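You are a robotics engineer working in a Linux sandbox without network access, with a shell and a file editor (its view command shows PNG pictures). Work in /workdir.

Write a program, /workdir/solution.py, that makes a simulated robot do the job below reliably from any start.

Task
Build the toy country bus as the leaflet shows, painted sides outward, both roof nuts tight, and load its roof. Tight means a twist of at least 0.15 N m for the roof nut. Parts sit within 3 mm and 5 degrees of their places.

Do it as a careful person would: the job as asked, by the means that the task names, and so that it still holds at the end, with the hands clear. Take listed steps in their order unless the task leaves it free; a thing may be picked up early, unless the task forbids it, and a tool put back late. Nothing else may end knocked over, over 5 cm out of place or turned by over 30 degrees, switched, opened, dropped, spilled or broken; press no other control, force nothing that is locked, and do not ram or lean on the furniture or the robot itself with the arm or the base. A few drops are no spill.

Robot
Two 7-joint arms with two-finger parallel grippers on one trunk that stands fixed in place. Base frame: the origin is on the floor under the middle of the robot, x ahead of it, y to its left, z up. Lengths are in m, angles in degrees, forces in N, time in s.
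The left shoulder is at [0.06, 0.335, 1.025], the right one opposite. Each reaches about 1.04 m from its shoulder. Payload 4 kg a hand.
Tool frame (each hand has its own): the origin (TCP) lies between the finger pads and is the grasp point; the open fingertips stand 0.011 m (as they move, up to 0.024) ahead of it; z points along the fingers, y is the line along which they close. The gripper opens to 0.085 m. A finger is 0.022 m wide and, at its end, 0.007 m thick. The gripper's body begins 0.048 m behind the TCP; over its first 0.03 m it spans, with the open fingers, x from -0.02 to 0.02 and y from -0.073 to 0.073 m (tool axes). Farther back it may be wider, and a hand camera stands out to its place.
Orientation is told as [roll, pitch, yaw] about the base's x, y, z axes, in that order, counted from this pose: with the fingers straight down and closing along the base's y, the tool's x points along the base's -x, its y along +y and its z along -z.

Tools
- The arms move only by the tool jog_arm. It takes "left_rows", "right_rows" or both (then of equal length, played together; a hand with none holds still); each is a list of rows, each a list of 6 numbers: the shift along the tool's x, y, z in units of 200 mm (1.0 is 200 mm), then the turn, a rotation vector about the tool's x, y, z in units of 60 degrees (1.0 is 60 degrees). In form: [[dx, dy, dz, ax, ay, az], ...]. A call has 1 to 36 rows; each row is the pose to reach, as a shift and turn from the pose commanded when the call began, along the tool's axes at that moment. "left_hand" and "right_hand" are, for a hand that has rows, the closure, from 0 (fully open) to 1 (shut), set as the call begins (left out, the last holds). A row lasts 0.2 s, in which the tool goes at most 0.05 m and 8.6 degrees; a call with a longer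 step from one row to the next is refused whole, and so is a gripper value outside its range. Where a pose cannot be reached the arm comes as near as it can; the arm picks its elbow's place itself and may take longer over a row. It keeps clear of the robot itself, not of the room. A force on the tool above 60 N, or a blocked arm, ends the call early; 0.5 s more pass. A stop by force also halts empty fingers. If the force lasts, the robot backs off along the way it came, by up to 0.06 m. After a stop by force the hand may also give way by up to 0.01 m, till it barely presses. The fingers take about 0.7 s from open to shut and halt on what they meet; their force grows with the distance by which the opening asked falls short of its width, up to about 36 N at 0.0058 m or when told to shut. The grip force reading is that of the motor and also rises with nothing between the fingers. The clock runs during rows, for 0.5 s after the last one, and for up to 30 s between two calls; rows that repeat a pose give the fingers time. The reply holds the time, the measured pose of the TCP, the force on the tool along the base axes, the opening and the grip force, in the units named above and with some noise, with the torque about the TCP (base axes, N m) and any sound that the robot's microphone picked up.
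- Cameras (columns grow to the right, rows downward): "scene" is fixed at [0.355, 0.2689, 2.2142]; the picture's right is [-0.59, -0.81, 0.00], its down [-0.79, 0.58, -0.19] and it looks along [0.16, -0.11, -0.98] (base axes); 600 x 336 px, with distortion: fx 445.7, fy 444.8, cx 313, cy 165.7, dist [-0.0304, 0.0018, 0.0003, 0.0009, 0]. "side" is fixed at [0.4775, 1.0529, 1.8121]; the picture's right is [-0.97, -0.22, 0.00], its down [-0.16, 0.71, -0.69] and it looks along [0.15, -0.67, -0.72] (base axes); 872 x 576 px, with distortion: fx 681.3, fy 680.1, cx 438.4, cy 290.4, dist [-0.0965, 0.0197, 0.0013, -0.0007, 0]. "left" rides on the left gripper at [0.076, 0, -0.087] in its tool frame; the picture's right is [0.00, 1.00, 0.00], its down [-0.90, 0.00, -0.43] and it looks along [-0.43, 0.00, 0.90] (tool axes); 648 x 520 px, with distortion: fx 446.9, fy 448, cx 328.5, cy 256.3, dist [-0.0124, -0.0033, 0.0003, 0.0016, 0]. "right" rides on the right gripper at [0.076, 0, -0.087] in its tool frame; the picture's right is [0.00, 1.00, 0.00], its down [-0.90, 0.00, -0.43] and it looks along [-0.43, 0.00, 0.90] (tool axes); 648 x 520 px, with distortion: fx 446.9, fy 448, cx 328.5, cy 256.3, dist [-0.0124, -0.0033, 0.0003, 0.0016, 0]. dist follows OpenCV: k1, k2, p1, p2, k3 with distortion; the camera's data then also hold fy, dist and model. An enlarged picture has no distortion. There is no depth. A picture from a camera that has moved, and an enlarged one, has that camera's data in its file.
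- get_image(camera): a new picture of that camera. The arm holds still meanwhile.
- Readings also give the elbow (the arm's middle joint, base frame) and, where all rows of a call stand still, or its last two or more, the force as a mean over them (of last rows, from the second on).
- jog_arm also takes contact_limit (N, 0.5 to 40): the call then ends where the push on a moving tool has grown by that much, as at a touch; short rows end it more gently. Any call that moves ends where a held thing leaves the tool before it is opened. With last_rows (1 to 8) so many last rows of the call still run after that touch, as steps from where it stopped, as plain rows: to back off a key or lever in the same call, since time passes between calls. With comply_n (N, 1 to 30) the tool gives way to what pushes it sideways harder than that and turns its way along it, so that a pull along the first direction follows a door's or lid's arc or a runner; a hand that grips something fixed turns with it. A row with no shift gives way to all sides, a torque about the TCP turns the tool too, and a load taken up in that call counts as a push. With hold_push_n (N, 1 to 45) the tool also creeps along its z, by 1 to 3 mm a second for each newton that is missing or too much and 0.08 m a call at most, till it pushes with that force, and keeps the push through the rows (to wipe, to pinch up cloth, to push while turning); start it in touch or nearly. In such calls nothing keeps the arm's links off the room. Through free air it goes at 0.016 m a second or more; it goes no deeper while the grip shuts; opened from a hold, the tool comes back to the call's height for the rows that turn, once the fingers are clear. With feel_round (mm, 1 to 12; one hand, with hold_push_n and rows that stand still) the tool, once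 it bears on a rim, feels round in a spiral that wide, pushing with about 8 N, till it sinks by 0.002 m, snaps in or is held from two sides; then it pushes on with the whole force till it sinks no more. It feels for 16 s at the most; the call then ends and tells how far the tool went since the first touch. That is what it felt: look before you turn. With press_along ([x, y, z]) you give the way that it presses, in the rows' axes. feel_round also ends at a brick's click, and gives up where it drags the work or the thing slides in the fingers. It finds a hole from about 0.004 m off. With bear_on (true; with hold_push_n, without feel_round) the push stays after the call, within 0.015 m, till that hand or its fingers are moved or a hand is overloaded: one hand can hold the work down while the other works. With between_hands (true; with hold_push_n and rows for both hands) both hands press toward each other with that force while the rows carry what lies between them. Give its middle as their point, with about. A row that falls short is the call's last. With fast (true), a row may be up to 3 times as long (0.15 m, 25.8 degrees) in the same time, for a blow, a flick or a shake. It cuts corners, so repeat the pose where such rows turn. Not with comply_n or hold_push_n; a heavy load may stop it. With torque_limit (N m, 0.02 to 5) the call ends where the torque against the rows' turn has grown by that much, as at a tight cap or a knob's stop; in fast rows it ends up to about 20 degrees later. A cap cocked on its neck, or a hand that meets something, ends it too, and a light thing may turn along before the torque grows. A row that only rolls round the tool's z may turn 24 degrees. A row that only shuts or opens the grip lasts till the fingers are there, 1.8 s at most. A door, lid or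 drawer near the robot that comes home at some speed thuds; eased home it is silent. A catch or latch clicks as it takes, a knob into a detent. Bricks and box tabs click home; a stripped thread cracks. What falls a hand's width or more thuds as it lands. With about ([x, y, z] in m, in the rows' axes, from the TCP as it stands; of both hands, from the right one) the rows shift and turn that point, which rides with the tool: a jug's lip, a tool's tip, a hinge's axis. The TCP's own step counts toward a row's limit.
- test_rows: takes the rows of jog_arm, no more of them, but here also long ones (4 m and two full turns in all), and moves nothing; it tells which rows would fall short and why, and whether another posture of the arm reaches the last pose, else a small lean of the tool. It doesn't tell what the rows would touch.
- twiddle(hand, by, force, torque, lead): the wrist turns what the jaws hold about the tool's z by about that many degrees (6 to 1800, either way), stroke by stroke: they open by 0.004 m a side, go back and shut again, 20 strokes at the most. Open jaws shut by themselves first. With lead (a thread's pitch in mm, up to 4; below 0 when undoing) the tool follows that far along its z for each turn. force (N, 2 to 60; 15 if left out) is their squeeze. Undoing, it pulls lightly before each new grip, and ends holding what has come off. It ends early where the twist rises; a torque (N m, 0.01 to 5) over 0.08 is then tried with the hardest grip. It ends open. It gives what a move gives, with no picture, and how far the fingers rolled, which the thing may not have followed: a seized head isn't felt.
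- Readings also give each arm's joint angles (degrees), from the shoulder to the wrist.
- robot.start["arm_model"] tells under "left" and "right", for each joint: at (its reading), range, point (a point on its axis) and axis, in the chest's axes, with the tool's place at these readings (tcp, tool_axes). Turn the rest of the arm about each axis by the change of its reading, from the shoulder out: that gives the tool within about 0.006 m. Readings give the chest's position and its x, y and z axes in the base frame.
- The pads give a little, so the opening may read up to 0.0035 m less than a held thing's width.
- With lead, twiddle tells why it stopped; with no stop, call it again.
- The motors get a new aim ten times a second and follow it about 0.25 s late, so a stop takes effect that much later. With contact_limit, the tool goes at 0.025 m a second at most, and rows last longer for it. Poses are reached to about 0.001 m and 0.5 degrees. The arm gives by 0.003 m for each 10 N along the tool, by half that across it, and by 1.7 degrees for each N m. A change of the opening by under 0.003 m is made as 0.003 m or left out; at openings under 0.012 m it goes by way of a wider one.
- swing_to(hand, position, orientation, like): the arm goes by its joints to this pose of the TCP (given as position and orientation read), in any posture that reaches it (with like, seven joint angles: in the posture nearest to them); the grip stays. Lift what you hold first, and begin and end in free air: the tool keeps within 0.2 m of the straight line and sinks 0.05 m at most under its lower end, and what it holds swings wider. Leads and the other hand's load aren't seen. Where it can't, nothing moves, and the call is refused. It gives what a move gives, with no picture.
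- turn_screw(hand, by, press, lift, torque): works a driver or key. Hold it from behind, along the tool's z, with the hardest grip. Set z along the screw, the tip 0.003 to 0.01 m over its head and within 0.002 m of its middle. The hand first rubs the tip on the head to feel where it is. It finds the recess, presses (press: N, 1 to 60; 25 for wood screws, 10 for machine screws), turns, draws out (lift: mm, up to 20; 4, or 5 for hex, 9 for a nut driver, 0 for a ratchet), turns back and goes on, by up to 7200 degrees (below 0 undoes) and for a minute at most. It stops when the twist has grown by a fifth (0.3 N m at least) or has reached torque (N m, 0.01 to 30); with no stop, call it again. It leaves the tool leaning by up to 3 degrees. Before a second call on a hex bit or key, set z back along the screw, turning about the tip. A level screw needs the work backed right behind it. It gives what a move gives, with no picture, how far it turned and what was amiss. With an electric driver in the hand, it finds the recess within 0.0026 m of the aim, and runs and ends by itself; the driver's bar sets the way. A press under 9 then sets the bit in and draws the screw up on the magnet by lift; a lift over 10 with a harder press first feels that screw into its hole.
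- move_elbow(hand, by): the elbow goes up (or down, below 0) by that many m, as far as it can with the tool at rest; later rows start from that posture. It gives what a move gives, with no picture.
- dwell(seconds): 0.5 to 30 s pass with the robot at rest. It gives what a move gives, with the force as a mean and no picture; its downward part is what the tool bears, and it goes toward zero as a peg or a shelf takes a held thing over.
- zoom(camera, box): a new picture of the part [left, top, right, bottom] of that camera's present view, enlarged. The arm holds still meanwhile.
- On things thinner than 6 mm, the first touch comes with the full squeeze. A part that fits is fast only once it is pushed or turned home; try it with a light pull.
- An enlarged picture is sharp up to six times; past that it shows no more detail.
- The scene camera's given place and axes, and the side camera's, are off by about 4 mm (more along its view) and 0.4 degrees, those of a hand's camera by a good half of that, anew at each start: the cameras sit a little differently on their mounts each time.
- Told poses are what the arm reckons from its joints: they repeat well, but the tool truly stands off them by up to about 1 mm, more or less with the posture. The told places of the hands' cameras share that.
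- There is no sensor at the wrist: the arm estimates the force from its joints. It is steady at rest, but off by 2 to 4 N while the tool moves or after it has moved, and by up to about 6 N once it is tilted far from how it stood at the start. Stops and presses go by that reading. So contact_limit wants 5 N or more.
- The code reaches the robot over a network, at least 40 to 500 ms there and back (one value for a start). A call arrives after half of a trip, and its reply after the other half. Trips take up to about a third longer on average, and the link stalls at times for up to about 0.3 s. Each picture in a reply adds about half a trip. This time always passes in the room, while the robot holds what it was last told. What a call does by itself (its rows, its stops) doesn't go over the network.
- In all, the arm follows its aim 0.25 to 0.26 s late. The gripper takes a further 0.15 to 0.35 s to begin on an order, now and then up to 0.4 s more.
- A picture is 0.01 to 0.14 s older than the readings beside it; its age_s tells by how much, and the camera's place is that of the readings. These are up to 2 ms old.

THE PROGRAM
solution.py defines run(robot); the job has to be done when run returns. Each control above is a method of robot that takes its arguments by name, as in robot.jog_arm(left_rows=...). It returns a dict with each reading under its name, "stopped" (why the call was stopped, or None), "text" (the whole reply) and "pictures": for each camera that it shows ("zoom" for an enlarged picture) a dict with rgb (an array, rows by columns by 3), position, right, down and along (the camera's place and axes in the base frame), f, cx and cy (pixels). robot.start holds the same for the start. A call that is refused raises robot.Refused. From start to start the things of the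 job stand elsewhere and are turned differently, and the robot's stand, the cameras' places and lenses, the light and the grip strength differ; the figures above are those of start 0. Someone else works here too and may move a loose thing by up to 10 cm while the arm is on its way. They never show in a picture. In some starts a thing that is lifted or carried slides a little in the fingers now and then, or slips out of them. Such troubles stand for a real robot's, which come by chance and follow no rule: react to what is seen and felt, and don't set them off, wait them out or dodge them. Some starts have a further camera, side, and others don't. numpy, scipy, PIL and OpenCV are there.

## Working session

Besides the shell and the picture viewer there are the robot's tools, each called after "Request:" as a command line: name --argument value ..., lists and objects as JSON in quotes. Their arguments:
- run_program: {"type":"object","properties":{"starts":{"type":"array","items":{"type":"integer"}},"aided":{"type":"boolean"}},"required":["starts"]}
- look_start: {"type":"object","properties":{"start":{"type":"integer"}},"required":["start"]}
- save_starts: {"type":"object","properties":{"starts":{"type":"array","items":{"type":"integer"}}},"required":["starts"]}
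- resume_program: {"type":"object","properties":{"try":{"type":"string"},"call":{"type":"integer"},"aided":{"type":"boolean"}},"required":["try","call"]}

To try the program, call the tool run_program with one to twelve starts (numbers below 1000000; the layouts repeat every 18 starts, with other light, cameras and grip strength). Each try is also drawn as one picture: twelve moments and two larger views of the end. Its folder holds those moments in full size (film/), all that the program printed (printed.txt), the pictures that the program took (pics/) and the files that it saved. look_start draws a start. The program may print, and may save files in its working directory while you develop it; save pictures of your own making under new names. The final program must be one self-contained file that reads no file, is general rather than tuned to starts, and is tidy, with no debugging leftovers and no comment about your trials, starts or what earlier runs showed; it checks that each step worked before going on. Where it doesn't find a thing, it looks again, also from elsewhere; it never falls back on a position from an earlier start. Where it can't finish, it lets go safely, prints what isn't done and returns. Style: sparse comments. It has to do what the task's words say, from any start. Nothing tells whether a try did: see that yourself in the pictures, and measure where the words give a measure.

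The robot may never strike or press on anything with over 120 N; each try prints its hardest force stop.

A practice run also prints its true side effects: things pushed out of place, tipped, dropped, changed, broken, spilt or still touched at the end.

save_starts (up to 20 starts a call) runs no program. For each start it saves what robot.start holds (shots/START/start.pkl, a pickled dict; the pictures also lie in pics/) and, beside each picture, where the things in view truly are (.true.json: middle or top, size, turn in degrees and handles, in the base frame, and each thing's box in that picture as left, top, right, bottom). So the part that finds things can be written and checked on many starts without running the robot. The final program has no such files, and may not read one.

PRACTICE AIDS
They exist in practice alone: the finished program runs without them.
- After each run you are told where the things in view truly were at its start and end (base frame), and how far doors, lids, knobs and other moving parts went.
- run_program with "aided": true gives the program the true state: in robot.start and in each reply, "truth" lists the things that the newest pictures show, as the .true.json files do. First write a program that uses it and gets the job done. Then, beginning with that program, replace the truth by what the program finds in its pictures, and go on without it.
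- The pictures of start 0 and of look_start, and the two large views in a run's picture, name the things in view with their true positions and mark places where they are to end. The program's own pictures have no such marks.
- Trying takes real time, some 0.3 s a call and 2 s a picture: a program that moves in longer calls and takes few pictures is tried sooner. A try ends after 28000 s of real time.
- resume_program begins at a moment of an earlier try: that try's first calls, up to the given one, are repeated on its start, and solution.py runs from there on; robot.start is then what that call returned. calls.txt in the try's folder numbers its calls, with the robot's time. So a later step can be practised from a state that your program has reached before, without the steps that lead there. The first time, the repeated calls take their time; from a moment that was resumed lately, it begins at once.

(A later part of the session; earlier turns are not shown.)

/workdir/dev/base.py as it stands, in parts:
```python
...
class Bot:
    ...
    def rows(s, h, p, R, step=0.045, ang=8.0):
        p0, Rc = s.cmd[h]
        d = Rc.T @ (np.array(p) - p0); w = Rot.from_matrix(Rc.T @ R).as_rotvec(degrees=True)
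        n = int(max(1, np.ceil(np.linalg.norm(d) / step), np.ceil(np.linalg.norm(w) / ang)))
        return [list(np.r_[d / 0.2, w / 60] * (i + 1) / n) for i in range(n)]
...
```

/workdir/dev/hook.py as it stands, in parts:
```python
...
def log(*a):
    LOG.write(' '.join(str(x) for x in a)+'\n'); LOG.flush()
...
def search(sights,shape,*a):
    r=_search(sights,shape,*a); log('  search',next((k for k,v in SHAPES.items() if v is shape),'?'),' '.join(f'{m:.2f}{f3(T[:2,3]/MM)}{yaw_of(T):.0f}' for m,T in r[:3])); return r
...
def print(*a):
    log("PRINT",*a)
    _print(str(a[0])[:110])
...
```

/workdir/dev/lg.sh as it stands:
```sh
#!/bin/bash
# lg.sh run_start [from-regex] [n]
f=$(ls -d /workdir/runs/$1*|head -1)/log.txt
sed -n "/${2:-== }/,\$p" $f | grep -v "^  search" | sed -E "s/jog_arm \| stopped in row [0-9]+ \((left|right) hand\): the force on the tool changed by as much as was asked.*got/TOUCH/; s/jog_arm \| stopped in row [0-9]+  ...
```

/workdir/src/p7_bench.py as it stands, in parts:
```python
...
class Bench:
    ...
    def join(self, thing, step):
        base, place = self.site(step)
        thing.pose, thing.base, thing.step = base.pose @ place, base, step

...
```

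View /workdir/v/s.jpg

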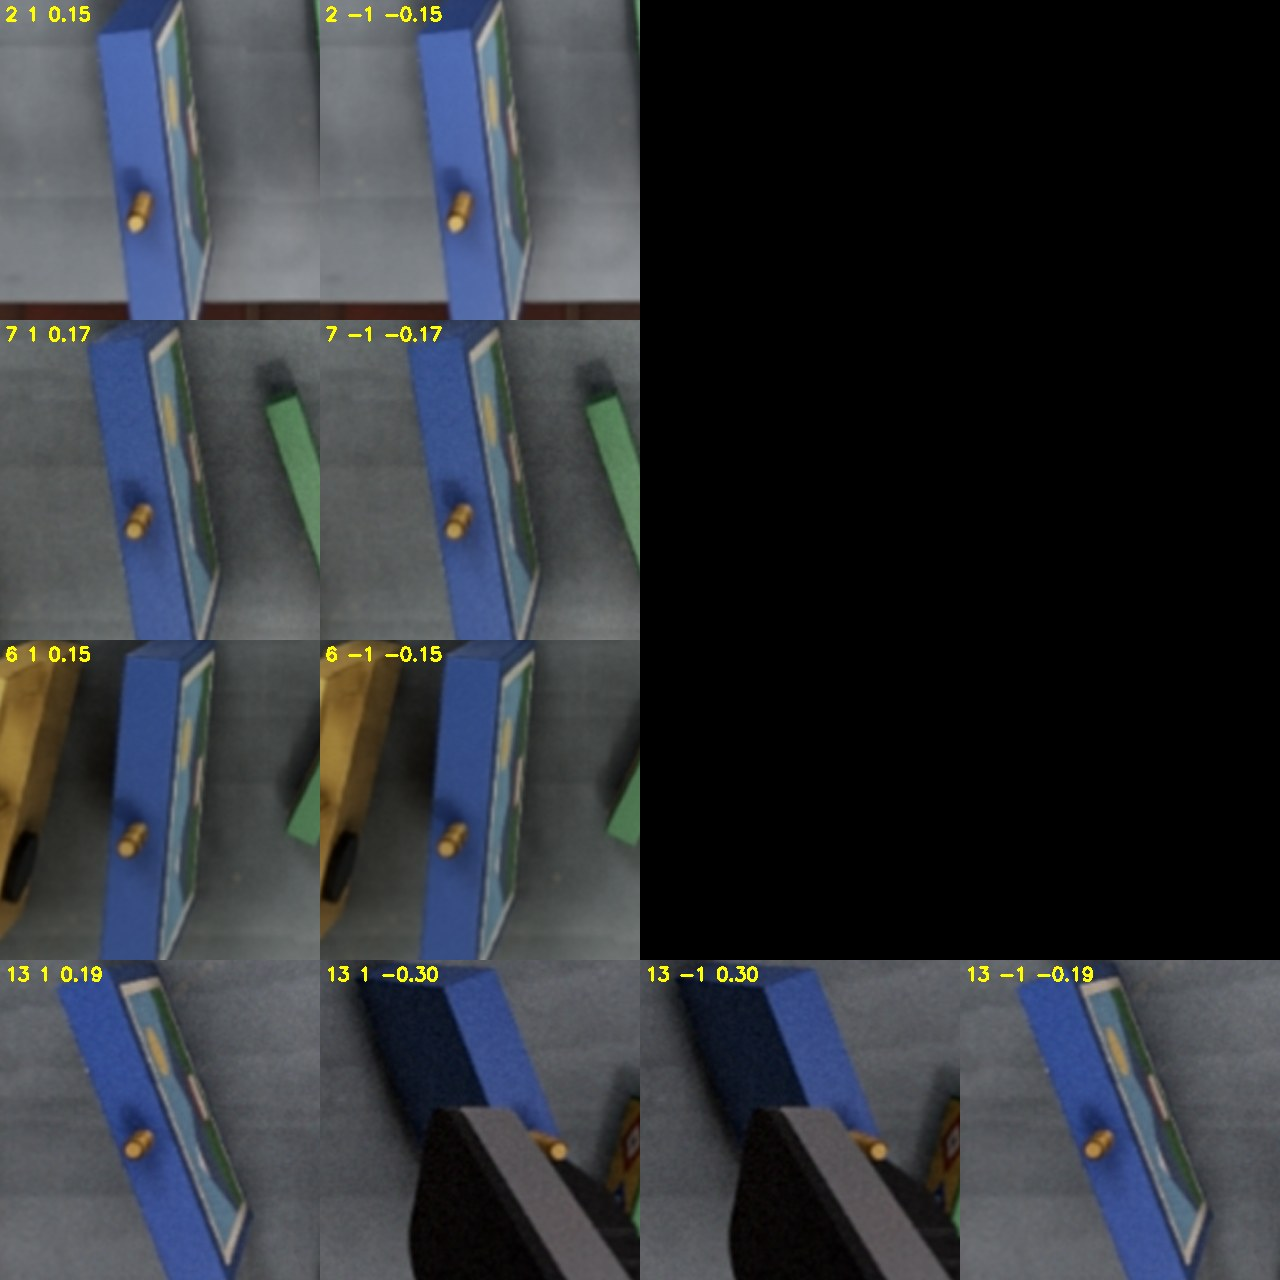

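```bash
cd /workdir; ls runs/020_start104/pics/*.png | wc -l; ls runs/020_start104/pics/*.png | tail -2;  ls runs/020_start104/fits | wc -l; ls runs/020_start104/fits | grep -E "^04[6-9]" | tr '\n' ' '; df -h /workdir | tail -1; du -sh runs
```

```text
179
runs/020_start104/pics/767_right.png
runs/020_start104/pics/770_right.png
224
0462_roof.jpg 0465_roof.jpg 0468_roof.jpg 0471_roof.jpg 0474_roof.jpg 0479_roof.jpg 0482_roof.jpg 0485_roof.jpg 0488_roof.jpg 0490_nut.jpg 0490_roof.jpg 0493_ladder.jpg /dev/vda        252G  4.0G   78G   5% /
2.3G	runs
```

```bash
cd /workdir; python3 - <<'E'
import cv2,numpy as np,glob
ims=[]
for n in (462,465,468,471,474,479,482,488):
    f=glob.glob(f'runs/020_start104/fits/{n:04d}_*.jpg')[0]; im=cv2.imread(f)[180:460,140:520]; im=cv2.resize(im,(400,300)); cv2.putText(im,str(n),(5,20),0,0.6,(0,255,255),2); ims.append(im)
cv2.imwrite('v/s.jpg',np.vstack([np.hstack(ims[:4]),np.hstack(ims[4:])]),[1,88])
E
```

```text
(no output)
```

View /workdir/v/s.jpg

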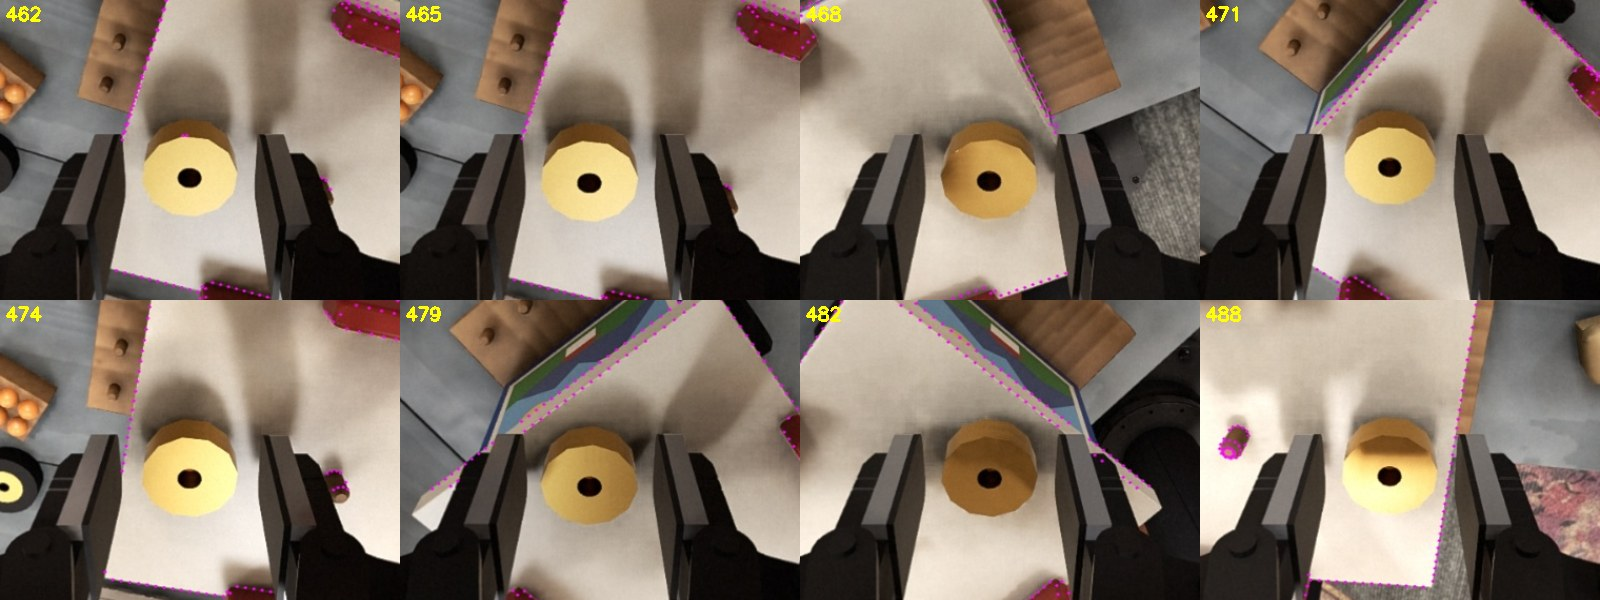

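```bash
cd /workdir; W=140 dev/lg.sh 020_start113 "== .* green seat" 75 | grep -v "fit chassis"
```

```text
== #117 t196 cpu74 green seat
 #117 t196 take board m4.0 left w12 o24 at (0.0 0.0 28.5) yaw 266>273 lean (-0.0 -0.0) ease 61 178 from (571.6 60.8) to (566.6 489.0)
 #121 fit board q0.97 (1.4 -0.1 0.5)(0.0 0.0 -0.1)
 #125 gripped 11.9 (0.5 0.0 0.3)(0.0 -0.1 0.0)
 #129 fit board held q0.95 (0.0 -0.0 0.8)(0.2 0.0 -0.1)
 #131 TOUCH [[-2.3, 1.7, 3.2]]
 #134 fit board q0.99 (-0.3 -0.5 0.4)(-0.0 -0.0 -0.0)
 #134 t219 take board m2.8 left w12 o18 at (0.0 0.0 31.5) yaw 268>273 lean (0.0 -0.1) ease 63 126 from (644.5 56.5) to (638.6 489.0)
 #138 fit board q0.97 (1.2 -0.1 0.6)(0.0 0.0 -0.2)
 #142 gripped 11.9 (0.8 0.0 -0.1)(0.0 0.0 0.0)
 #146 fit board held q0.95 (-0.0 0.0 0.4)(0.1 0.0 -0.1)
 #148 TOUCH [[-0.2, 0.8, 1.4]]
 #151 fit board q0.99 (0.5 -0.8 0.5)(-0.0 0.0 0.1)
 #151 t242 take bonnet m3.4 left w56 o68 at (0.0 0.0 31.5) yaw 273>270 lean (-5.0 -0.4) ease 34 117 from (740.1 226.3) to (618.5 246.4)
 #159 gripped 56.1 (0.1 0.0 -0.2)(0.0 -0.0 0.0)
 #163 t259 take green seat m2.6 left w74 o85 at (5.0 0.0 38.5) yaw 89>93 lean (-0.0 0.0) ease 50 124 from (574.8 -94.8) to (624.2 170.0)
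 #168 fit green seat q0.91 (1.7 -0.4 0.4)(-0.0 -0.0 0.1)
 #172 gripped 74.1 (0.1 0.0 -0.0)(0.0 -0.2 0.0)
 #176 fit green seat held q0.88 (-0.0 -2.1 0.6)(-1.1 -0.1 0.0)
 misfit line_up (20.8 4.0)
 #179 fit green seat held q0.89 (0.0 -0.6 0.6)(-0.1 -0.0 -0.0)
 misfit line_up (13.0 0.6)
 #180 TOUCH [[-5.0, 0.8, 1.3]]
 #181 fit green seat held q0.90 (0.1 -0.1 0.1)(-0.0 0.0 -0.0)
 misfit lower_home (12.3 1.4)
 #183 fit green seat held q0.91 (0.0 -0.2 0.3)(0.2 0.0 -0.0)
 misfit line_up (16.4 1.1)
 #186 fit green seat held q0.92 (0.0 -0.0 0.2)(0.2 0.0 -0.0)
 misfit line_up (14.1 0.5)
 #187 TOUCH [[-1.9, 1.3, 2.1]]
 #188 fit green seat held q0.92 (0.0 -0.0 0.1)(0.1 -0.0 0.0)
 misfit lower_home (14.3 0.4)
 #190 fit green seat held q0.91 (0.0 -0.2 0.2)(0.1 0.0 -0.0)
 misfit line_up (18.6 1.7)
 #193 fit green seat held q0.91 (-0.0 0.1 -0.1)(-0.1 -0.0 -0.0)
 misfit line_up (11.7 0.4)
 #194 TOUCH [[-1.2, 0.4, 2.1]]
 #195 fit green seat held q0.91 (0.0 0.0 0.0)(0.1 -0.0 0.0)
 misfit lower_home (6.0 0.5)
 #197 fit green seat held q0.92 (0.1 -0.0 -0.0)(-0.1 0.0 -0.0)
 misfit line_up (11.9 3.4)
 #200 fit green seat held q0.91 (-0.1 -0.0 0.0)(-0.0 0.0 -0.0)
 misfit line_up (12.1 3.2)
 #203 fit green seat held q0.90 (0.0 -0.1 0.1)(0.0 -0.0 -0.0)
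 misfit line_up (13.9 2.3)
 #205 fit green seat held q0.91 (0.0 -0.0 0.0)(-0.0 0.0 -0.0)
 misfit line_up (14.1 2.3)
 #207 TOUCH [[-3.4, 2.0, 2.1]]
 #208 fit green seat held q0.91 (-0.0 0.0 -0.0)(-0.0 -0.0 -0.0)
 misfit lower_home (13.4 3.0)
 #210 fit green seat held q0.92 (-0.1 0.0 -0.0)(-0.0 0.0 0.0)
 misfit line_up (17.5 1.8)
 #212 TOUCH [[-1.5, 3.0, -0.3]]
 #214 fit green seat held q0.92 (-0.0 0.1 -0.0)(0.1 0.0 -0.0)
 misfit line_up (20.5 0.6)
 #217 fit green seat held q0.92 (0.1 -0.1 0.1)(-0.1 -0.0 -0.0)
```

```bash
cd /workdir; W=140 dev/lg.sh 020_start113 "#217 fit green" 200 | grep -vE "fit chassis|held q" | awk '/orange seat/{exit} {print}' | tr '\n' ';' | cut -c1-2500; echo; grep -E "^   #(18[0-9]|19[0-9]|20[0-9]) fit chassis" runs/020_start113/log.txt | tr '\n' ';'; python3 - <<'E'
import cv2,numpy as np,glob
ims=[]
for n in (181,188,195,208):
    f=glob.glob(f'runs/020_start113/fits/{n:04d}_green*.jpg')[0]; im=cv2.imread(f); cv2.putText(im,str(n),(5,20),0,0.6,(0,255,255),2); ims.append(im)
cv2.imwrite('v/s.jpg',np.vstack([np.hstack(ims[:2]),np.hstack(ims[2:])]),[1,88])
E
```

```text
 misfit line_up (13.4 1.5); #219 TOUCH [[-2.7, -1.3, 2.9]]; misfit lower_home (13.4 1.5); misfit line_up (16.4 2.4); misfit line_up (14.3 0.5); #226 TOUCH [[-1.9, 2.2, 0.9]]; misfit lower_home (14.9 0.5); misfit line_up (18.4 1.8); misfit line_up (14.2 0.7); #233 TOUCH [[-1.9, 3.3, 2.0]]; misfit lower_home (14.2 0.6); misfit line_up (17.9 2.8); misfit line_up (14.2 0.5); #240 TOUCH [[-1.1, 2.3, 2.3]]; misfit lower_home (14.4 0.3);PRINT Trouble: the green seat did not go onto its pegs.; #250 TOUCH [[-2.6, 1.0, 2.3]]; #253 fit green seat q0.95 (-0.1 2.7 0.0)(0.0 -0.0 0.3);== #253 t353 cpu90 review green seat; #264 REFIND green seat; free m2.44 (578.7 -96.7 764.7) (-0.00 -0.00 1.00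) -87; free m2.54 (577.6 -95.6 764.7) (0.00 -0.00 1.00) -87; refound (577.6 -95.6 764.7) (0.00 -0.00 1.00) -87;== #273 t417 cpu116 green seat; #273 t417 take green seat m2.6 left w74 o85 at (5.0 0.0 38.5) yaw 93>93 lean (-0.0 0.0) ease 47 126 from (577.6 -95.6) to (622.9 173.1); #277 fit green seat q0.90 (1.4 -0.0 -0.1)(-0.0 -0.0 0.1); #281 gripped 74.1 (-0.1 0.0 -0.2)(0.0 0.2 0.0); misfit line_up (16.2 2.0); misfit line_up (12.4 0.4); misfit lower_home (0.5 0.7); #293 fit green seat q0.93 (-0.1 0.6 0.1)(-0.0 -0.0 -0.1); misfit check (0.1 0.6);

   #181 fit chassis q0.93 (-0.1 -0.1 0.1)(0.0 -0.0 0.0);   #183 fit chassis q0.94 (0.1 0.3 -0.2)(0.0 -0.0 -0.1);   #186 fit chassis q0.94 (-0.1 -0.1 -0.0)(0.0 -0.0 0.0);   #188 fit chassis q0.94 (-0.1 0.1 0.0)(0.0 -0.0 0.0);   #190 fit chassis q0.93 (-0.2 -0.0 -0.0)(0.0 -0.0 0.0);   #193 fit chassis q0.93 (0.1 0.0 0.2)(0.0 -0.0 0.0);   #195 fit chassis q0.94 (-0.1 0.1 -0.2)(0.0 -0.0 0.0);   #197 fit chassis q0.94 (-0.1 -0.1 -0.1)(0.0 -0.0 -0.1);   #200 fit chassis q0.94 (0.0 0.0 0.0)(0.0 -0.0 -0.0);   #203 fit chassis q0.95 (0.3 1.7 -0.0)(-0.0 -0.0 0.0);   #205 fit chassis q0.95 (-0.3 -0.1 0.0)(-0.0 0.0 -0.0);   #208 fit chassis q0.94 (-0.1 -0.2 -0.1)(0.0 -0.0 0.0);
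```

View /workdir/v/s.jpg

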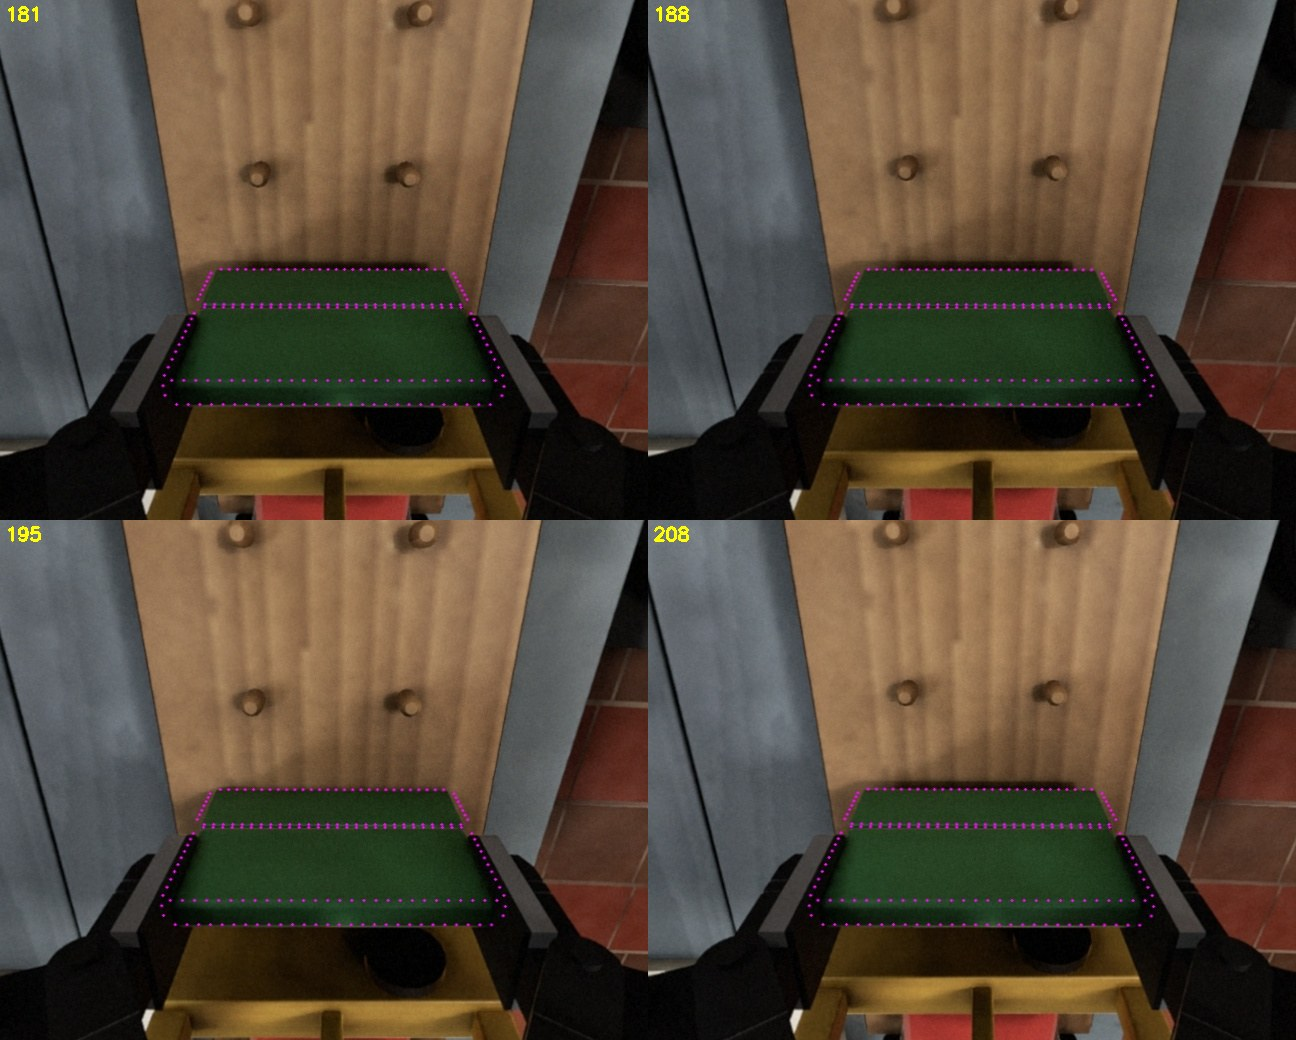

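```bash
cd /workdir; cat > dev/st.py <<'E'
import re,sys,glob,collections
H=[];rows=collections.defaultdict(list)
for f in sorted(sum([glob.glob(f'/workdir/runs/{r}_start*/log.txt') for r in sys.argv[1:]],[])):
    tag=f.split('start')[1][:-8]; L=open(f).read().split('\n== ')[1:]
    for s in L:
        kind=re.match(r'#\d+ t\d+ cpu\d+ (.*)',s).group(1)
        hs=re.findall(r'misfit lower_home \((\S+) (\S+)\)',s)
        H+=[float(h[0]) for h in hs]
        if len(hs)>1: print(tag,kind,' '.join(h[0] for h in hs))
        ck=re.findall(r'misfit check \((\S+) (\S+)\)',s)
        if ck and (float(ck[0][1])>1.8 or abs(float(ck[0][0]))>1.8): print('   check',tag,kind,ck)
        last=s.split('gripped')[-1]
        d=[list(map(float,m.split())) for m in re.findall(r'held q\S+ \(([^)]*)\)',last)]
        if d and hs: 
            t=[sum(x[k] for x in d) for k in range(3)]; rows[kind.split()[-1] if 'green' not in kind else 'green'].append('%.1f/%.1f'%((t[0]**2+t[1]**2)**.5,t[2]))
print(sorted(collections.Counter(round(h) for h in H).items()))
for k,v in rows.items(): print(k,' '.join(v))
E
python3 dev/st.py 018 020
```

```text
41 grille 6.7 1.6
47 teal seat 7.7 0.8
47 ladder 6.9 0.7
104 ladder 6.9 1.2
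113 green seat 12.3 14.3 6.0 13.4 13.4 14.9 14.2 14.4
117 bonnet 7.8 7.8 1.3
117 green seat 6.6 2.3
117 crest 6.5 7.1 6.8 6.9 7.8 1.3
119 windscreen 10.2 11.1 2.0
119 teal seat 8.8 8.7 1.4
   check 119 teal seat [('-6.5', '6.1')]
119 teal seat 6.4 1.4
119 ladder 7.0 6.5 7.2 0.8
120 purple seat 7.1 0.8
120 teal seat 6.6 0.6
120 ladder 5.9 7.2 7.4 7.4 7.3 6.9 7.3 7.1
120 ladder 7.0 6.7 6.6 0.4
124 ladder 6.9 7.4 7.1 0.9
124 suitcase 6.8 6.7 1.1
[(0, 21), (1, 69), (2, 30), (3, 2), (6, 5), (7, 26), (8, 4), (9, 2), (10, 1), (11, 1), (12, 1), (13, 2), (14, 3), (15, 1)]
grille 0.3/-0.9 0.4/-1.1 0.4/-0.4 0.7/-0.8 0.1/0.3 0.8/-0.1 0.2/-0.8 0.4/0.3
tailboard 0.2/-0.4 0.1/-0.7 0.2/-0.6 0.2/-0.7 0.0/-1.5 0.1/-1.6 0.3/-1.2 0.8/-1.1
green 0.5/-0.4 1.4/-1.0 0.1/0.3 3.1/2.5 1.4/-4.0 0.8/-0.4 0.6/-2.2 0.7/-1.3 1.3/-0.3
seat 1.2/1.1 0.6/0.4 0.7/-0.1 0.5/0.5 0.5/0.5 0.6/0.3 0.2/-1.3 0.4/0.4 0.1/-5.2 0.5/1.1 0.5/-0.5 0.2/-0.7 1.2/0.1 1.3/-0.4 0.3/-0.8 2.4/-14.9 0.8/-0.5 0.8/-0.9 0.1/-0.7 0.1/-0.5 0.1/-0.1 0.9/0.0 0.2/-1.4
roof 0.2/-0.5 0.2/-0.6 0.2/-0.1 0.3/0.6 0.7/-0.3 0.4/-0.4 0.2/-1.0 0.3/-0.9
ladder 1.2/-0.3 1.4/-1.0 1.1/-0.9 0.0/-1.9 1.0/-0.9 0.7/-0.4 1.4/0.3 0.8/-1.6
crest 0.5/-0.5 0.3/-0.9 0.4/0.3 0.8/-1.5 0.2/-0.2 0.8/-0.4 0.7/0.1
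wheel 0.2/-0.1 0.3/-0.7 0.0/-0.3 0.4/-0.4 0.1/-0.6 2.2/0.3 0.1/-1.0
churn 0.2/1.3 0.3/-1.0 0.9/1.2 0.8/2.0 0.5/0.0 0.5/0.5 0.9/1.6
suitcase 1.0/-0.9 1.7/-11.2 0.5/-1.0 1.0/-0.8 0.8/-1.2 0.9/-0.3 0.9/-0.8
oranges 0.1/-1.2 0.1/-0.4 0.5/0.1 0.1/-0.5 0.5/-0.1 0.4/-1.0 0.6/-0.1
sack 0.4/-0.7 0.6/-0.5 0.4/0.3 0.4/-0.2 0.3/0.8 0.5/-0.1 0.1/-5.5
bonnet 0.7/-6.0 0.5/0.7 0.2/-0.6 0.2/0.2 0.2/0.0 0.1/0.4
windscreen 0.2/0.1 0.9/0.9 1.0/-0.3 0.8/1.8 0.0/0.0 0.5/0.3
```

```bash
cd /workdir; W=150 dev/lg.sh 020_start120 "== .* ladder" 200 | grep -vE "fit chassis" | awk '/crest/{exit} {print}' | sed -E 's/fit ladder//; s/misfit //; s/ \[\[.*//' | tr '\n' ';' | cut -c1-3300; echo; echo;  W=150 dev/lg.sh 020_start119 "== .* teal" 24 | grep -vE "fit chassis"
```

```text
== #447 t1105 cpu127 ladder; #447 t1105 take ladder m3.1 right w38 o50 at (5.0 0.0 97.5) yaw 96>91 lean (5.0 0.5) ease 155 93 from (583.7 -375.6) to (649.5 -179.5); #450  q0.89 (1.0 0.9 -0.3)(0.0 -0.0 0.1); #454 gripped 38.0 (0.0 0.0 -0.5)(0.0 -0.1 0.0); #458  held q0.89 (-0.1 0.4 -0.6)(0.1 0.3 -0.0); line_up (18.5 7.1); #461  held q0.89 (-0.0 0.2 -0.3)(0.3 0.1 -0.0); line_up (12.1 1.1); #463 TOUCH; #464  held q0.89 (-0.0 0.4 0.0)(0.5 0.0 -0.0); lower_home (5.9 2.1); #466  held q0.91 (-0.0 0.2 -0.1)(0.5 0.0 -0.0); line_up (12.5 2.3); #468  held q0.89 (0.0 -0.1 -0.0)(0.1 -0.0 -0.0); line_up (11.7 0.8); #470 TOUCH; #471  held q0.90 (0.0 -0.0 0.3)(0.1 -0.0 0.0); lower_home (7.2 0.8); #473  held q0.90 (-0.0 -0.1 -0.0)(0.1 0.0 -0.0); line_up (11.8 0.9); #475 TOUCH; #476  held q0.89 (-0.0 -0.0 0.2)(-0.1 0.0 0.0); lower_home (7.4 1.3); #478  held q0.89 (-0.0 -0.1 -0.1)(0.0 0.0 -0.0); line_up (11.5 1.9); #480 TOUCH; #481  held q0.91 (0.0 0.0 0.1)(0.0 -0.0 -0.0); lower_home (7.4 1.2); #483  held q0.88 (-0.0 0.0 -0.1)(0.1 -0.0 0.0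); line_up (11.8 1.4); #485 TOUCH; #486  held q0.91 (-0.0 0.1 0.1)(-0.1 -0.0 0.0); lower_home (7.3 0.3); #488  held q0.91 (0.0 -0.1 -0.1)(0.0 -0.0 -0.0); line_up (11.8 3.0); #490  held q0.90 (0.0 0.0 -0.0)(-0.1 -0.0 -0.0); line_up (12.0 0.3); #491 TOUCH; #492  held q0.91 (-0.0 -0.0 0.2)(-0.0 -0.0 -0.0); lower_home (6.9 0.6); #494  held q0.90 (0.0 -0.1 -0.1)(0.0 -0.0 0.0); line_up (12.0 1.4); #496 TOUCH; #497  held q0.91 (0.0 0.0 0.1)(0.1 -0.0 -0.0); lower_home (7.3 0.9); #499  held q0.90 (-0.0 -0.0 -0.1)(-0.0 -0.0 0.0); line_up (12.1 1.4); #501 TOUCH; #502  held q0.89 (-0.0 -0.1 0.2)(-0.0 0.0 -0.0); lower_home (7.1 0.6);PRINT Trouble: the ladder did not go onto its pegs.; #505  held q0.88 (-0.0 -0.0 -0.1)(-0.0 0.0 0.0); #509  held q0.86 (-0.0 0.0 -0.0)(-0.2 -0.0 0.0); #511 TOUCH; #514  q0.90 (-1.4 -2.6 -0.7)(0.0 -0.0 -0.3);== #514 t1190 cpu138 review ladder; #523 REFIND ladder; free m2.44 (603.1 -356.3 792.0) (0.00 0.00 1.00) 90; free m2.42 (603.2 -356.4 792.0) (0.00 0.00 1.00) 90; refound (603.2 -356.4 792.0) (0.00 0.00 1.00) 90;== #531 t1241 cpu163 ladder; #531 t1241 take ladder m3.1 right w38 o50 at (5.0 0.0 97.5) yaw 270>90 lean (-5.0 0.0) ease 139 94 from (603.2 -356.4) to (648.9 -181.0); #534  q0.91 (-0.1 -0.9 -0.3)(-0.0 -0.0 0.1); #538 gripped 38.0 (-0.1 0.0 -0.2)(0.0 0.2 0.0); #543  held q0.89 (-0.1 1.0 0.2)(0.4 0.2 -0.0); line_up (18.5 6.5); #546  held q0.87 (-0.0 0.3 -0.3)(0.5 0.1 0.0); line_up (11.4 1.3); #548 TOUCH; #549  held q0.91 (0.0 0.1 0.1)(0.3 0.1 -0.0); lower_home (7.0 0.8); #551  held q0.89 (-0.0 -0.0 -0.0)(0.1 0.0 -0.0); line_up (12.1 0.9); #553 TOUCH; #554  held q0.91 (0.0 -0.0 0.2)(0.1 0.0 -0.0); lower_home (6.7 0.4); #556  held q0.90 (0.0 -0.1 -0.0)(0.0 -0.0 0.0); line_up (12.3 1.4); #558 TOUCH; #559  held q0.91 (0.0 0.0 0.1)(-0.0 0.0 -0.0); lower_home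 (6.6 0.6); #561  held q0.90 (-0.0 0.0 -0.1)(0.2 0.0 -0.0); line_up (12.0 2.8); #563  held q0.89 (0.0 -0.1 0.0)(-0.1 -0.0 -0.0); line_up (11.7 0.4); #565  held q0.92 (0.0 0.2 0.1)(0.2 -0.1 0.0); lower_home (0.4 1.8); #568  q0.93 (-0.1 0.4 -0.5)(1.0 0.1 0.0); check (-0.3 1.3);


== #239 t367 cpu92 teal seat
 #239 t367 take teal seat m0.6 left w74 o85 at (7.5 0.0 38.5) yaw 78>100 lean (-34.2 7.5) ease 2 60 from (583.8 -293.5) to (729.1 -11.4)
 #243 fit teal seat q0.96 (-0.1 -1.5 -1.0)(-0.0 0.0 0.5)
 #247 gripped 74.1 (-0.1 0.0 -0.4)(0.0 -0.0 0.0)
 #251 fit teal seat held q0.81 (0.1 -0.2 0.5)(-0.7 -0.1 0.0)
 misfit line_up (22.8 1.9)
 #254 fit teal seat held q0.89 (-0.4 2.4 -3.9)(4.2 0.8 -0.0)
 misfit line_up (8.7 3.6)
 #257 fit teal seat held q0.87 (0.0 -0.1 -0.2)(0.1 0.0 0.0)
 misfit line_up (12.3 0.6)
 #258 TOUCH [[3.0, 2.2, 0.4]]
 #259 fit teal seat held q0.87 (0.0 0.0 -0.0)(0.1 0.0 -0.0)
 misfit lower_home (8.8 0.8)
 #261 fit teal seat held q0.86 (0.0 0.0 0.0)(0.0 0.0 -0.0)
 misfit line_up (12.2 0.9)
 #263 TOUCH [[3.0, 2.4, -0.2]]
 #264 fit teal seat held q0.87 (-0.0 -0.0 -0.1)(-0.0 0.0 0.0)
 misfit lower_home (8.7 0.5)
```

```bash
cd /workdir; W=150 dev/lg.sh 020_start119 "#264 fit teal" 42 | grep -vE "fit chassis" | sed -E 's/fit teal seat//; s/misfit //; s/ \[\[.*//' | tr '\n' ';' ; python3 - <<'E'
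import cv2,numpy as np,glob
ims=[]
for f in sorted(glob.glob('runs/020_start119/fits/*teal*.jpg'))[:12]:
    n=int(f.split('/')[-1][:4])
    if n>=251: im=cv2.imread(f); cv2.putText(im,str(n),(5,20),0,0.6,(0,255,255),2); ims.append(cv2.resize(im,(486,390)))
ims=[ims[k] for k in (0,1,5,6,7,8)]
cv2.imwrite('v/s.jpg',np.vstack([np.hstack(ims[:3]),np.hstack(ims[3:])]),[1,88])
E
```

```text
 #264  held q0.87 (-0.0 -0.0 -0.1)(-0.0 0.0 0.0); lower_home (8.7 0.5); #266  held q0.94 (-0.0 0.3 -11.0)(-1.2 -0.2 -0.0); line_up (2.0 1.1); #269  held q0.93 (0.0 0.0 -0.2)(-0.0 -0.0 -0.0); lower_home (1.4 0.2); #272  q0.77 (-4.0 -3.5 -7.3)(-2.0 0.4 0.0); check (-6.5 6.1);PRINT Trouble: the teal seat does not sit in its place.;== #272 t407 cpu97 review teal seat; #283 REFIND teal seat; free m2.24 (730.0 -22.8 819.8) (-0.45 -0.01 0.89) -80; free m2.28 (730.1 -22.4 819.7) (-0.43 -0.01 0.90) -80; refound (730.1 -22.4 819.7) (-0.43 -0.01 0.90) -80;== #295 t471 cpu126 teal seat; sits (12.0 3.3); sits (12.0 3.3); sits (12.0 3.3); sits (12.0 3.3); #295 t471 take teal seat m-0.2 left w74 o85 at (-3.9 0.0 32.9) yaw 100>100 lean (-25.0 -4.0) ease 32 163 from (728.2 -12.0) to (578.0 -28.7) up (-0.4; #299  q0.98 (0.2 -0.5 -0.2)(-0.2 -0.3 0.0); #304 gripped 74.1 (0.3 0.0 -0.2)(0.0 -0.1 0.0); #308  held q0.92 (0.1 -0.1 -0.1)(0.6 0.1 0.0); #310 TOUCH; #313  q0.89 (-0.0 -0.3 -0.5)(0.0 -0.0 0.0); #313 t527 take teal seat m2.2 left w74 o85 at (12.5 0.0 38.5) yaw 100>100 lean (-24.6 -4.4) ease 170 32 from (578.3 -29.0) to (728.8 -9.8); #316  q0.94 (0.1 -0.3 -0.1)(-0.0 -0.0 -0.1); #320 gripped 74.1 (0.0 0.0 0.5)(0.0 0.2 0.0); #324  held q0.96 (0.0 -0.9 -0.2)(-0.1 -0.1 0.1); line_up (19.2 9.1); #327  held q0.96 (0.0 0.1 -0.3)(-0.1 -0.1 0.1); line_up (11.7 0.4); #328 TOUCH; #329  held q0.96 (0.0 0.0 -0.1)(0.0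 -0.0 0.0);
```

View /workdir/v/s.jpg

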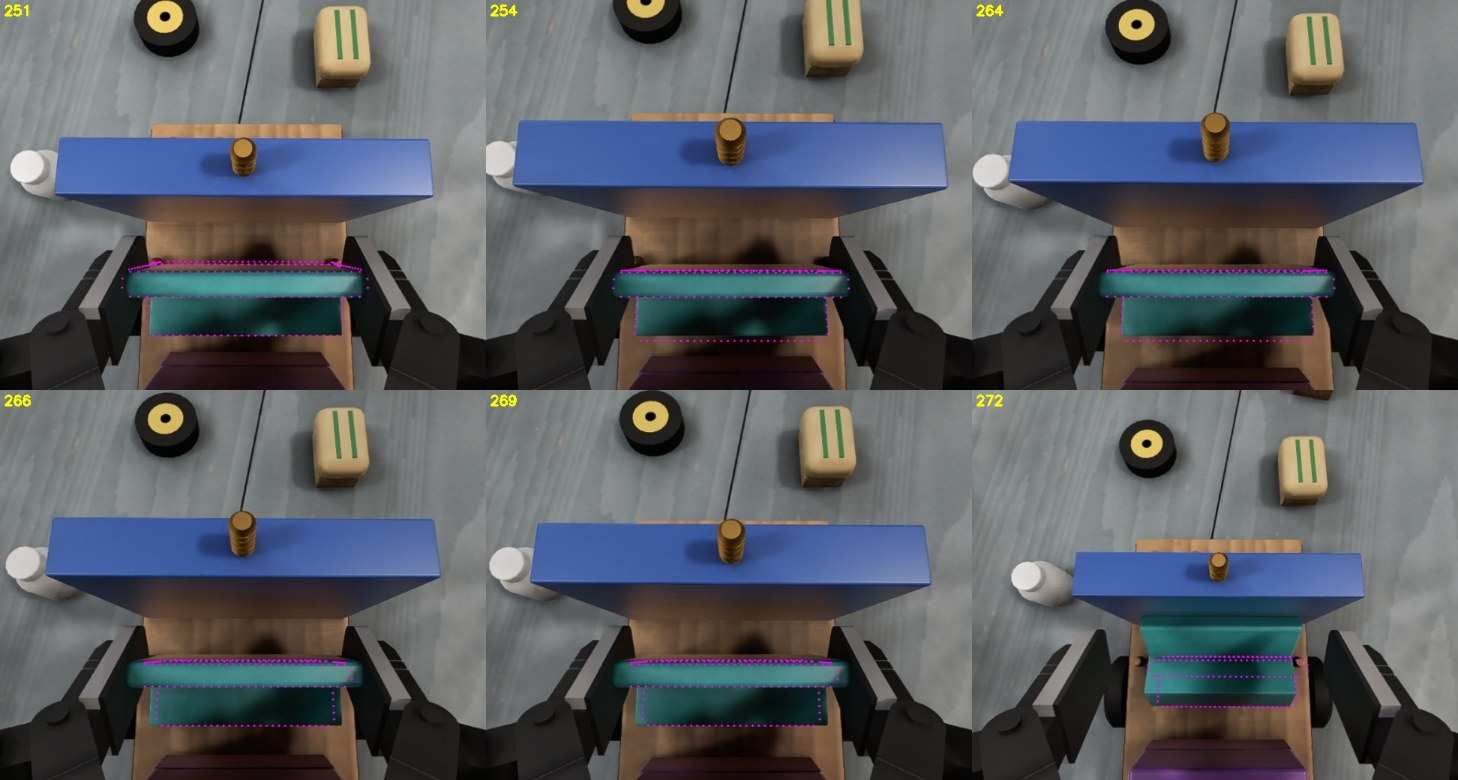

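```bash
cd /workdir; W=175 dev/lg.sh 020_start113 "#520 twiddle" 140 | grep -E "^==|PRINT|take|refound|grip|nut" | grep -v "misfit" | awk '/ladder/{exit} {print}' | sed -E 's/the commanded.*//; s/stopped in row//' | head -44
```

```text
 #523 fit nut q0.91 (0.3 -0.1 0.1)(0.1 0.1 -0.0)
== #523 t974 cpu144 nut
 #523 t974 take nut m1.0 right w25 o37 at (-2.5 0.0 28.5) yaw 183>151 lean (0.9 -15.0) ease 26 170 from (841.7 -353.1) to (685.9 -351.1)
 #526 fit nut q0.89 (-0.8 -0.8 0.4)(-0.0 0.0 -0.0)
 #530 gripped 25.2 (0.0 0.0 0.2)(0.0 -0.0 0.0)
 #534 fit nut held q0.93 (-0.5 0.3 0.9)(0.0 0.1 0.0)
 #539 fit nut q0.94 (-1.2 -0.8 0.1)(0.0 0.0 0.0)
 #539 t998 take nut m2.3 right w25 o37 at (0.0 0.0 26.5) yaw 61>121 lean (0.0 0.0) ease 53 98 from (686.0 -351.4) to (616.8 -144.0)
 #541 fit nut q0.90 (0.4 -0.1 0.2)(0.0 -0.0 0.0)
 #545 gripped 24.1 (-0.1 0.0 -1.0)(0.0 0.2 0.0)
PRINT Trouble: the right arm was stopped:  8 (right hand): the held thing left the tool; 
== #549 t1013 cpu149 review nut
 #559 REFIND nut
 refound (660.7 -227.1 752.5) (1.00 -0.00 0.00) 93
== #574 t1075 cpu177 nut
 #574 t1075 take nut m-6.5 right w25 o33 at (16.9 0.0 21.0) yaw 93>271 lean (25.0 1.3) ease 117 34 from (660.4 -221.1) to (661.9 -351.0) up (1.00 -0.00 0.00)>(0.00 0.00 1.00) 
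 #577 fit nut q0.92 (0.1 -0.1 -0.4)(0.0 0.0 -0.2)
 #581 gripped 24.1 (-0.0 0.0 0.1)(0.0 -0.1 0.0)
 #586 fit nut held q0.97 (-0.0 0.4 0.3)(0.2 0.0 -0.0)
 #591 fit nut q0.95 (0.2 0.7 0.2)(0.0 0.0 -0.0)
 #591 t1110 take nut m2.3 right w25 o37 at (0.0 0.0 26.5) yaw 271>121 lean (0.0 0.0) ease 121 99 from (662.3 -350.5) to (616.4 -145.0)
 #594 fit nut q0.93 (-0.1 0.1 0.2)(-0.0 -0.0 -0.0)
 #598 gripped 24.1 (-0.1 0.0 -0.2)(0.0 -0.0 0.0)
PRINT Trouble: the right arm was stopped:  4 (right hand): the held thing left the tool; 
== #601 t1123 cpu182 review nut
 #610 REFIND nut
 refound (701.4 -367.7 745.9) (-0.00 -0.00 1.00) -45
== #620 t1170 cpu212 nut
 #620 t1170 take nut m2.3 right w25 o37 at (0.0 0.0 26.5) yaw 165>301 lean (-0.0 0.0) ease 82 97 from (701.4 -367.7) to (616.8 -143.4)
 #622 fit nut q0.80 (1.1 -0.7 -0.5)(-0.0 0.0 -0.0)
 #626 gripped 25.2 (0.8 0.0 -0.8)(0.0 0.1 0.0)
 #630 fit nut held q0.83 (-0.1 0.3 -0.8)(-0.0 -0.0 0.0)
 #633 fit nut held q0.80 (0.0 -0.2 -0.5)(0.1 0.0 -0.0)
 #647 fit nut q0.76 (-0.1 -1.2 -0.7)(0.1 -0.0 0.0)
```

```bash
cd /workdir; python3 - <<'E'
import re,glob
for f in sorted(glob.glob('runs/01[5-8]_start*/log.txt')+glob.glob('runs/02*_start*/log.txt')):
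    s=open(f).read(); out=[]
    for m in re.finditer(r'take (\w+(?: seat)?) m\S+ (\w)\w+ w(\d+) o\d+ at \(([^)]*)\).*?gripped (\S+)(.*?)(?= take |\Z)',s,re.S):
        lost=re.search(r'left the (tool|hand)',m.group(6))
        if m.group(1)=='nut' or lost: out.append(f"{m.group(1)}{m.group(2)}{m.group(5)}"+('!LOST' if lost else ''))
    print(f[5:-8],' '.join(out))
E
W=175 dev/lg.sh 020_start104 "#[0-9]* t[0-9]* cpu[0-9]* oranges" 140 | grep -E "^==|PRINT|take|refound|grip|sack q" | sed -E 's/the commanded.*//; s/stopped in row//' | head -24;  W=175 dev/lg.sh 020_start119 "board left" 30 | grep -E "^==|PRINT|take|refound|grip|sack q" | head -6; grep -B8 "board left" runs/020_start119/log.txt | cut -c1-150
```

```text
015_start4 
016_start4 
017_start41 nutr26.0 nutr24.1 nutr24.1
017_start45 boardl12.0!LOST roofr7.3!LOST
017_start47 nutr24.0 nutr26.0
017_start48 boardl12.0!LOST roofl6.8!LOST nutr25.5 nutr25.5 nutr25.5 nutr25.5
018_start41 nutr24.1 nutr24.1 nutr24.1 nutr26.0
018_start47 nutr24.0 nutr25.2
020_start104 nutr26.1 nutr25.5 nutr24.0 crestl12.0!LOST
020_start113 nutr25.5 nutr25.2 nutr24.1!LOST nutr24.1 nutr24.1!LOST nutr25.2 orangesr32.0!LOST
020_start117 nutr24.0 nutr26.0 nutr26.0
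020_start119 boardl12.0!LOST nutr26.0 nutr23.9
020_start120 nutr25.8 nutr23.9 nutr25.1 nutr25.5
020_start124 nutr24.0 nutr24.9
== #664 t1682 cpu227 oranges
 #664 t1682 take oranges m2.1 right w32 o44 at (5.0 0.0 31.5) yaw 247>272 lean (27.7 -11.5) ease 145 88 from (700.4 -245.6) to (638.6 7.1)
 #671 gripped 32.1 (0.5 0.0 0.0)(0.0 -0.1 0.0)
== #683 t1705 cpu229 sack
 #683 t1705 take sack m3.7 right w48 o60 at (0.0 -2.5 38.5) yaw 203>181 lean (3.9 -9.2) ease 180 97 from (616.0 -280.4) to (594.6 5.7)
 #687 fit sack q0.76 (0.4 0.1 -0.4)(0.0 -0.0 -0.2)
 #691 gripped 48.0 (0.1 0.0 0.2)(0.0 -0.0 0.0)
 #704 fit sack q0.83 (-0.0 0.1 -0.0)(-0.0 -0.2 0.0)
== #704 t1730 cpu231 review chassis
PRINT The bus is built and loaded.
PRINT Trouble: the board left the hand.
== #393 t643 cpu151 review board
 refound (663.9 -42.4 800.0) (0.00 0.02 1.00) 90
== #418 t735 cpu187 board
== #418 t735 cpu187 board
 #418 t735 take board m2.8 left w12 o24 at (5.0 0.0 35.5) yaw 280>270 lean (0.0 0.0) ease 134 24 from (626.5 439.8) to (574.1 -43.4)
   #370 fit board q0.99 (-0.0 -0.5 0.2)(-0.0 -0.0 -0.0)
   #374 gripped 12.0 (0.3 0.0 0.3)(0.0 -0.2 0.0)
   #379 fit board held q0.97 (0.1 -0.0 0.2)(-0.1 0.0 -0.1)
   #379 fit chassis q0.94 (0.5 0.2 -0.3)(-0.0 0.0 -0.1)
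     misfit line_up (92.1 3.3)
   #382 fit board held q0.98 (0.1 -0.0 -0.1)(-0.0 0.0 -0.0)
   #382 fit chassis q0.88 (-0.1 0.4 0.0)(-0.0 0.0 0.2)
     misfit line_up (14.2 0.8)
PRINT Trouble: the board left the hand.
```

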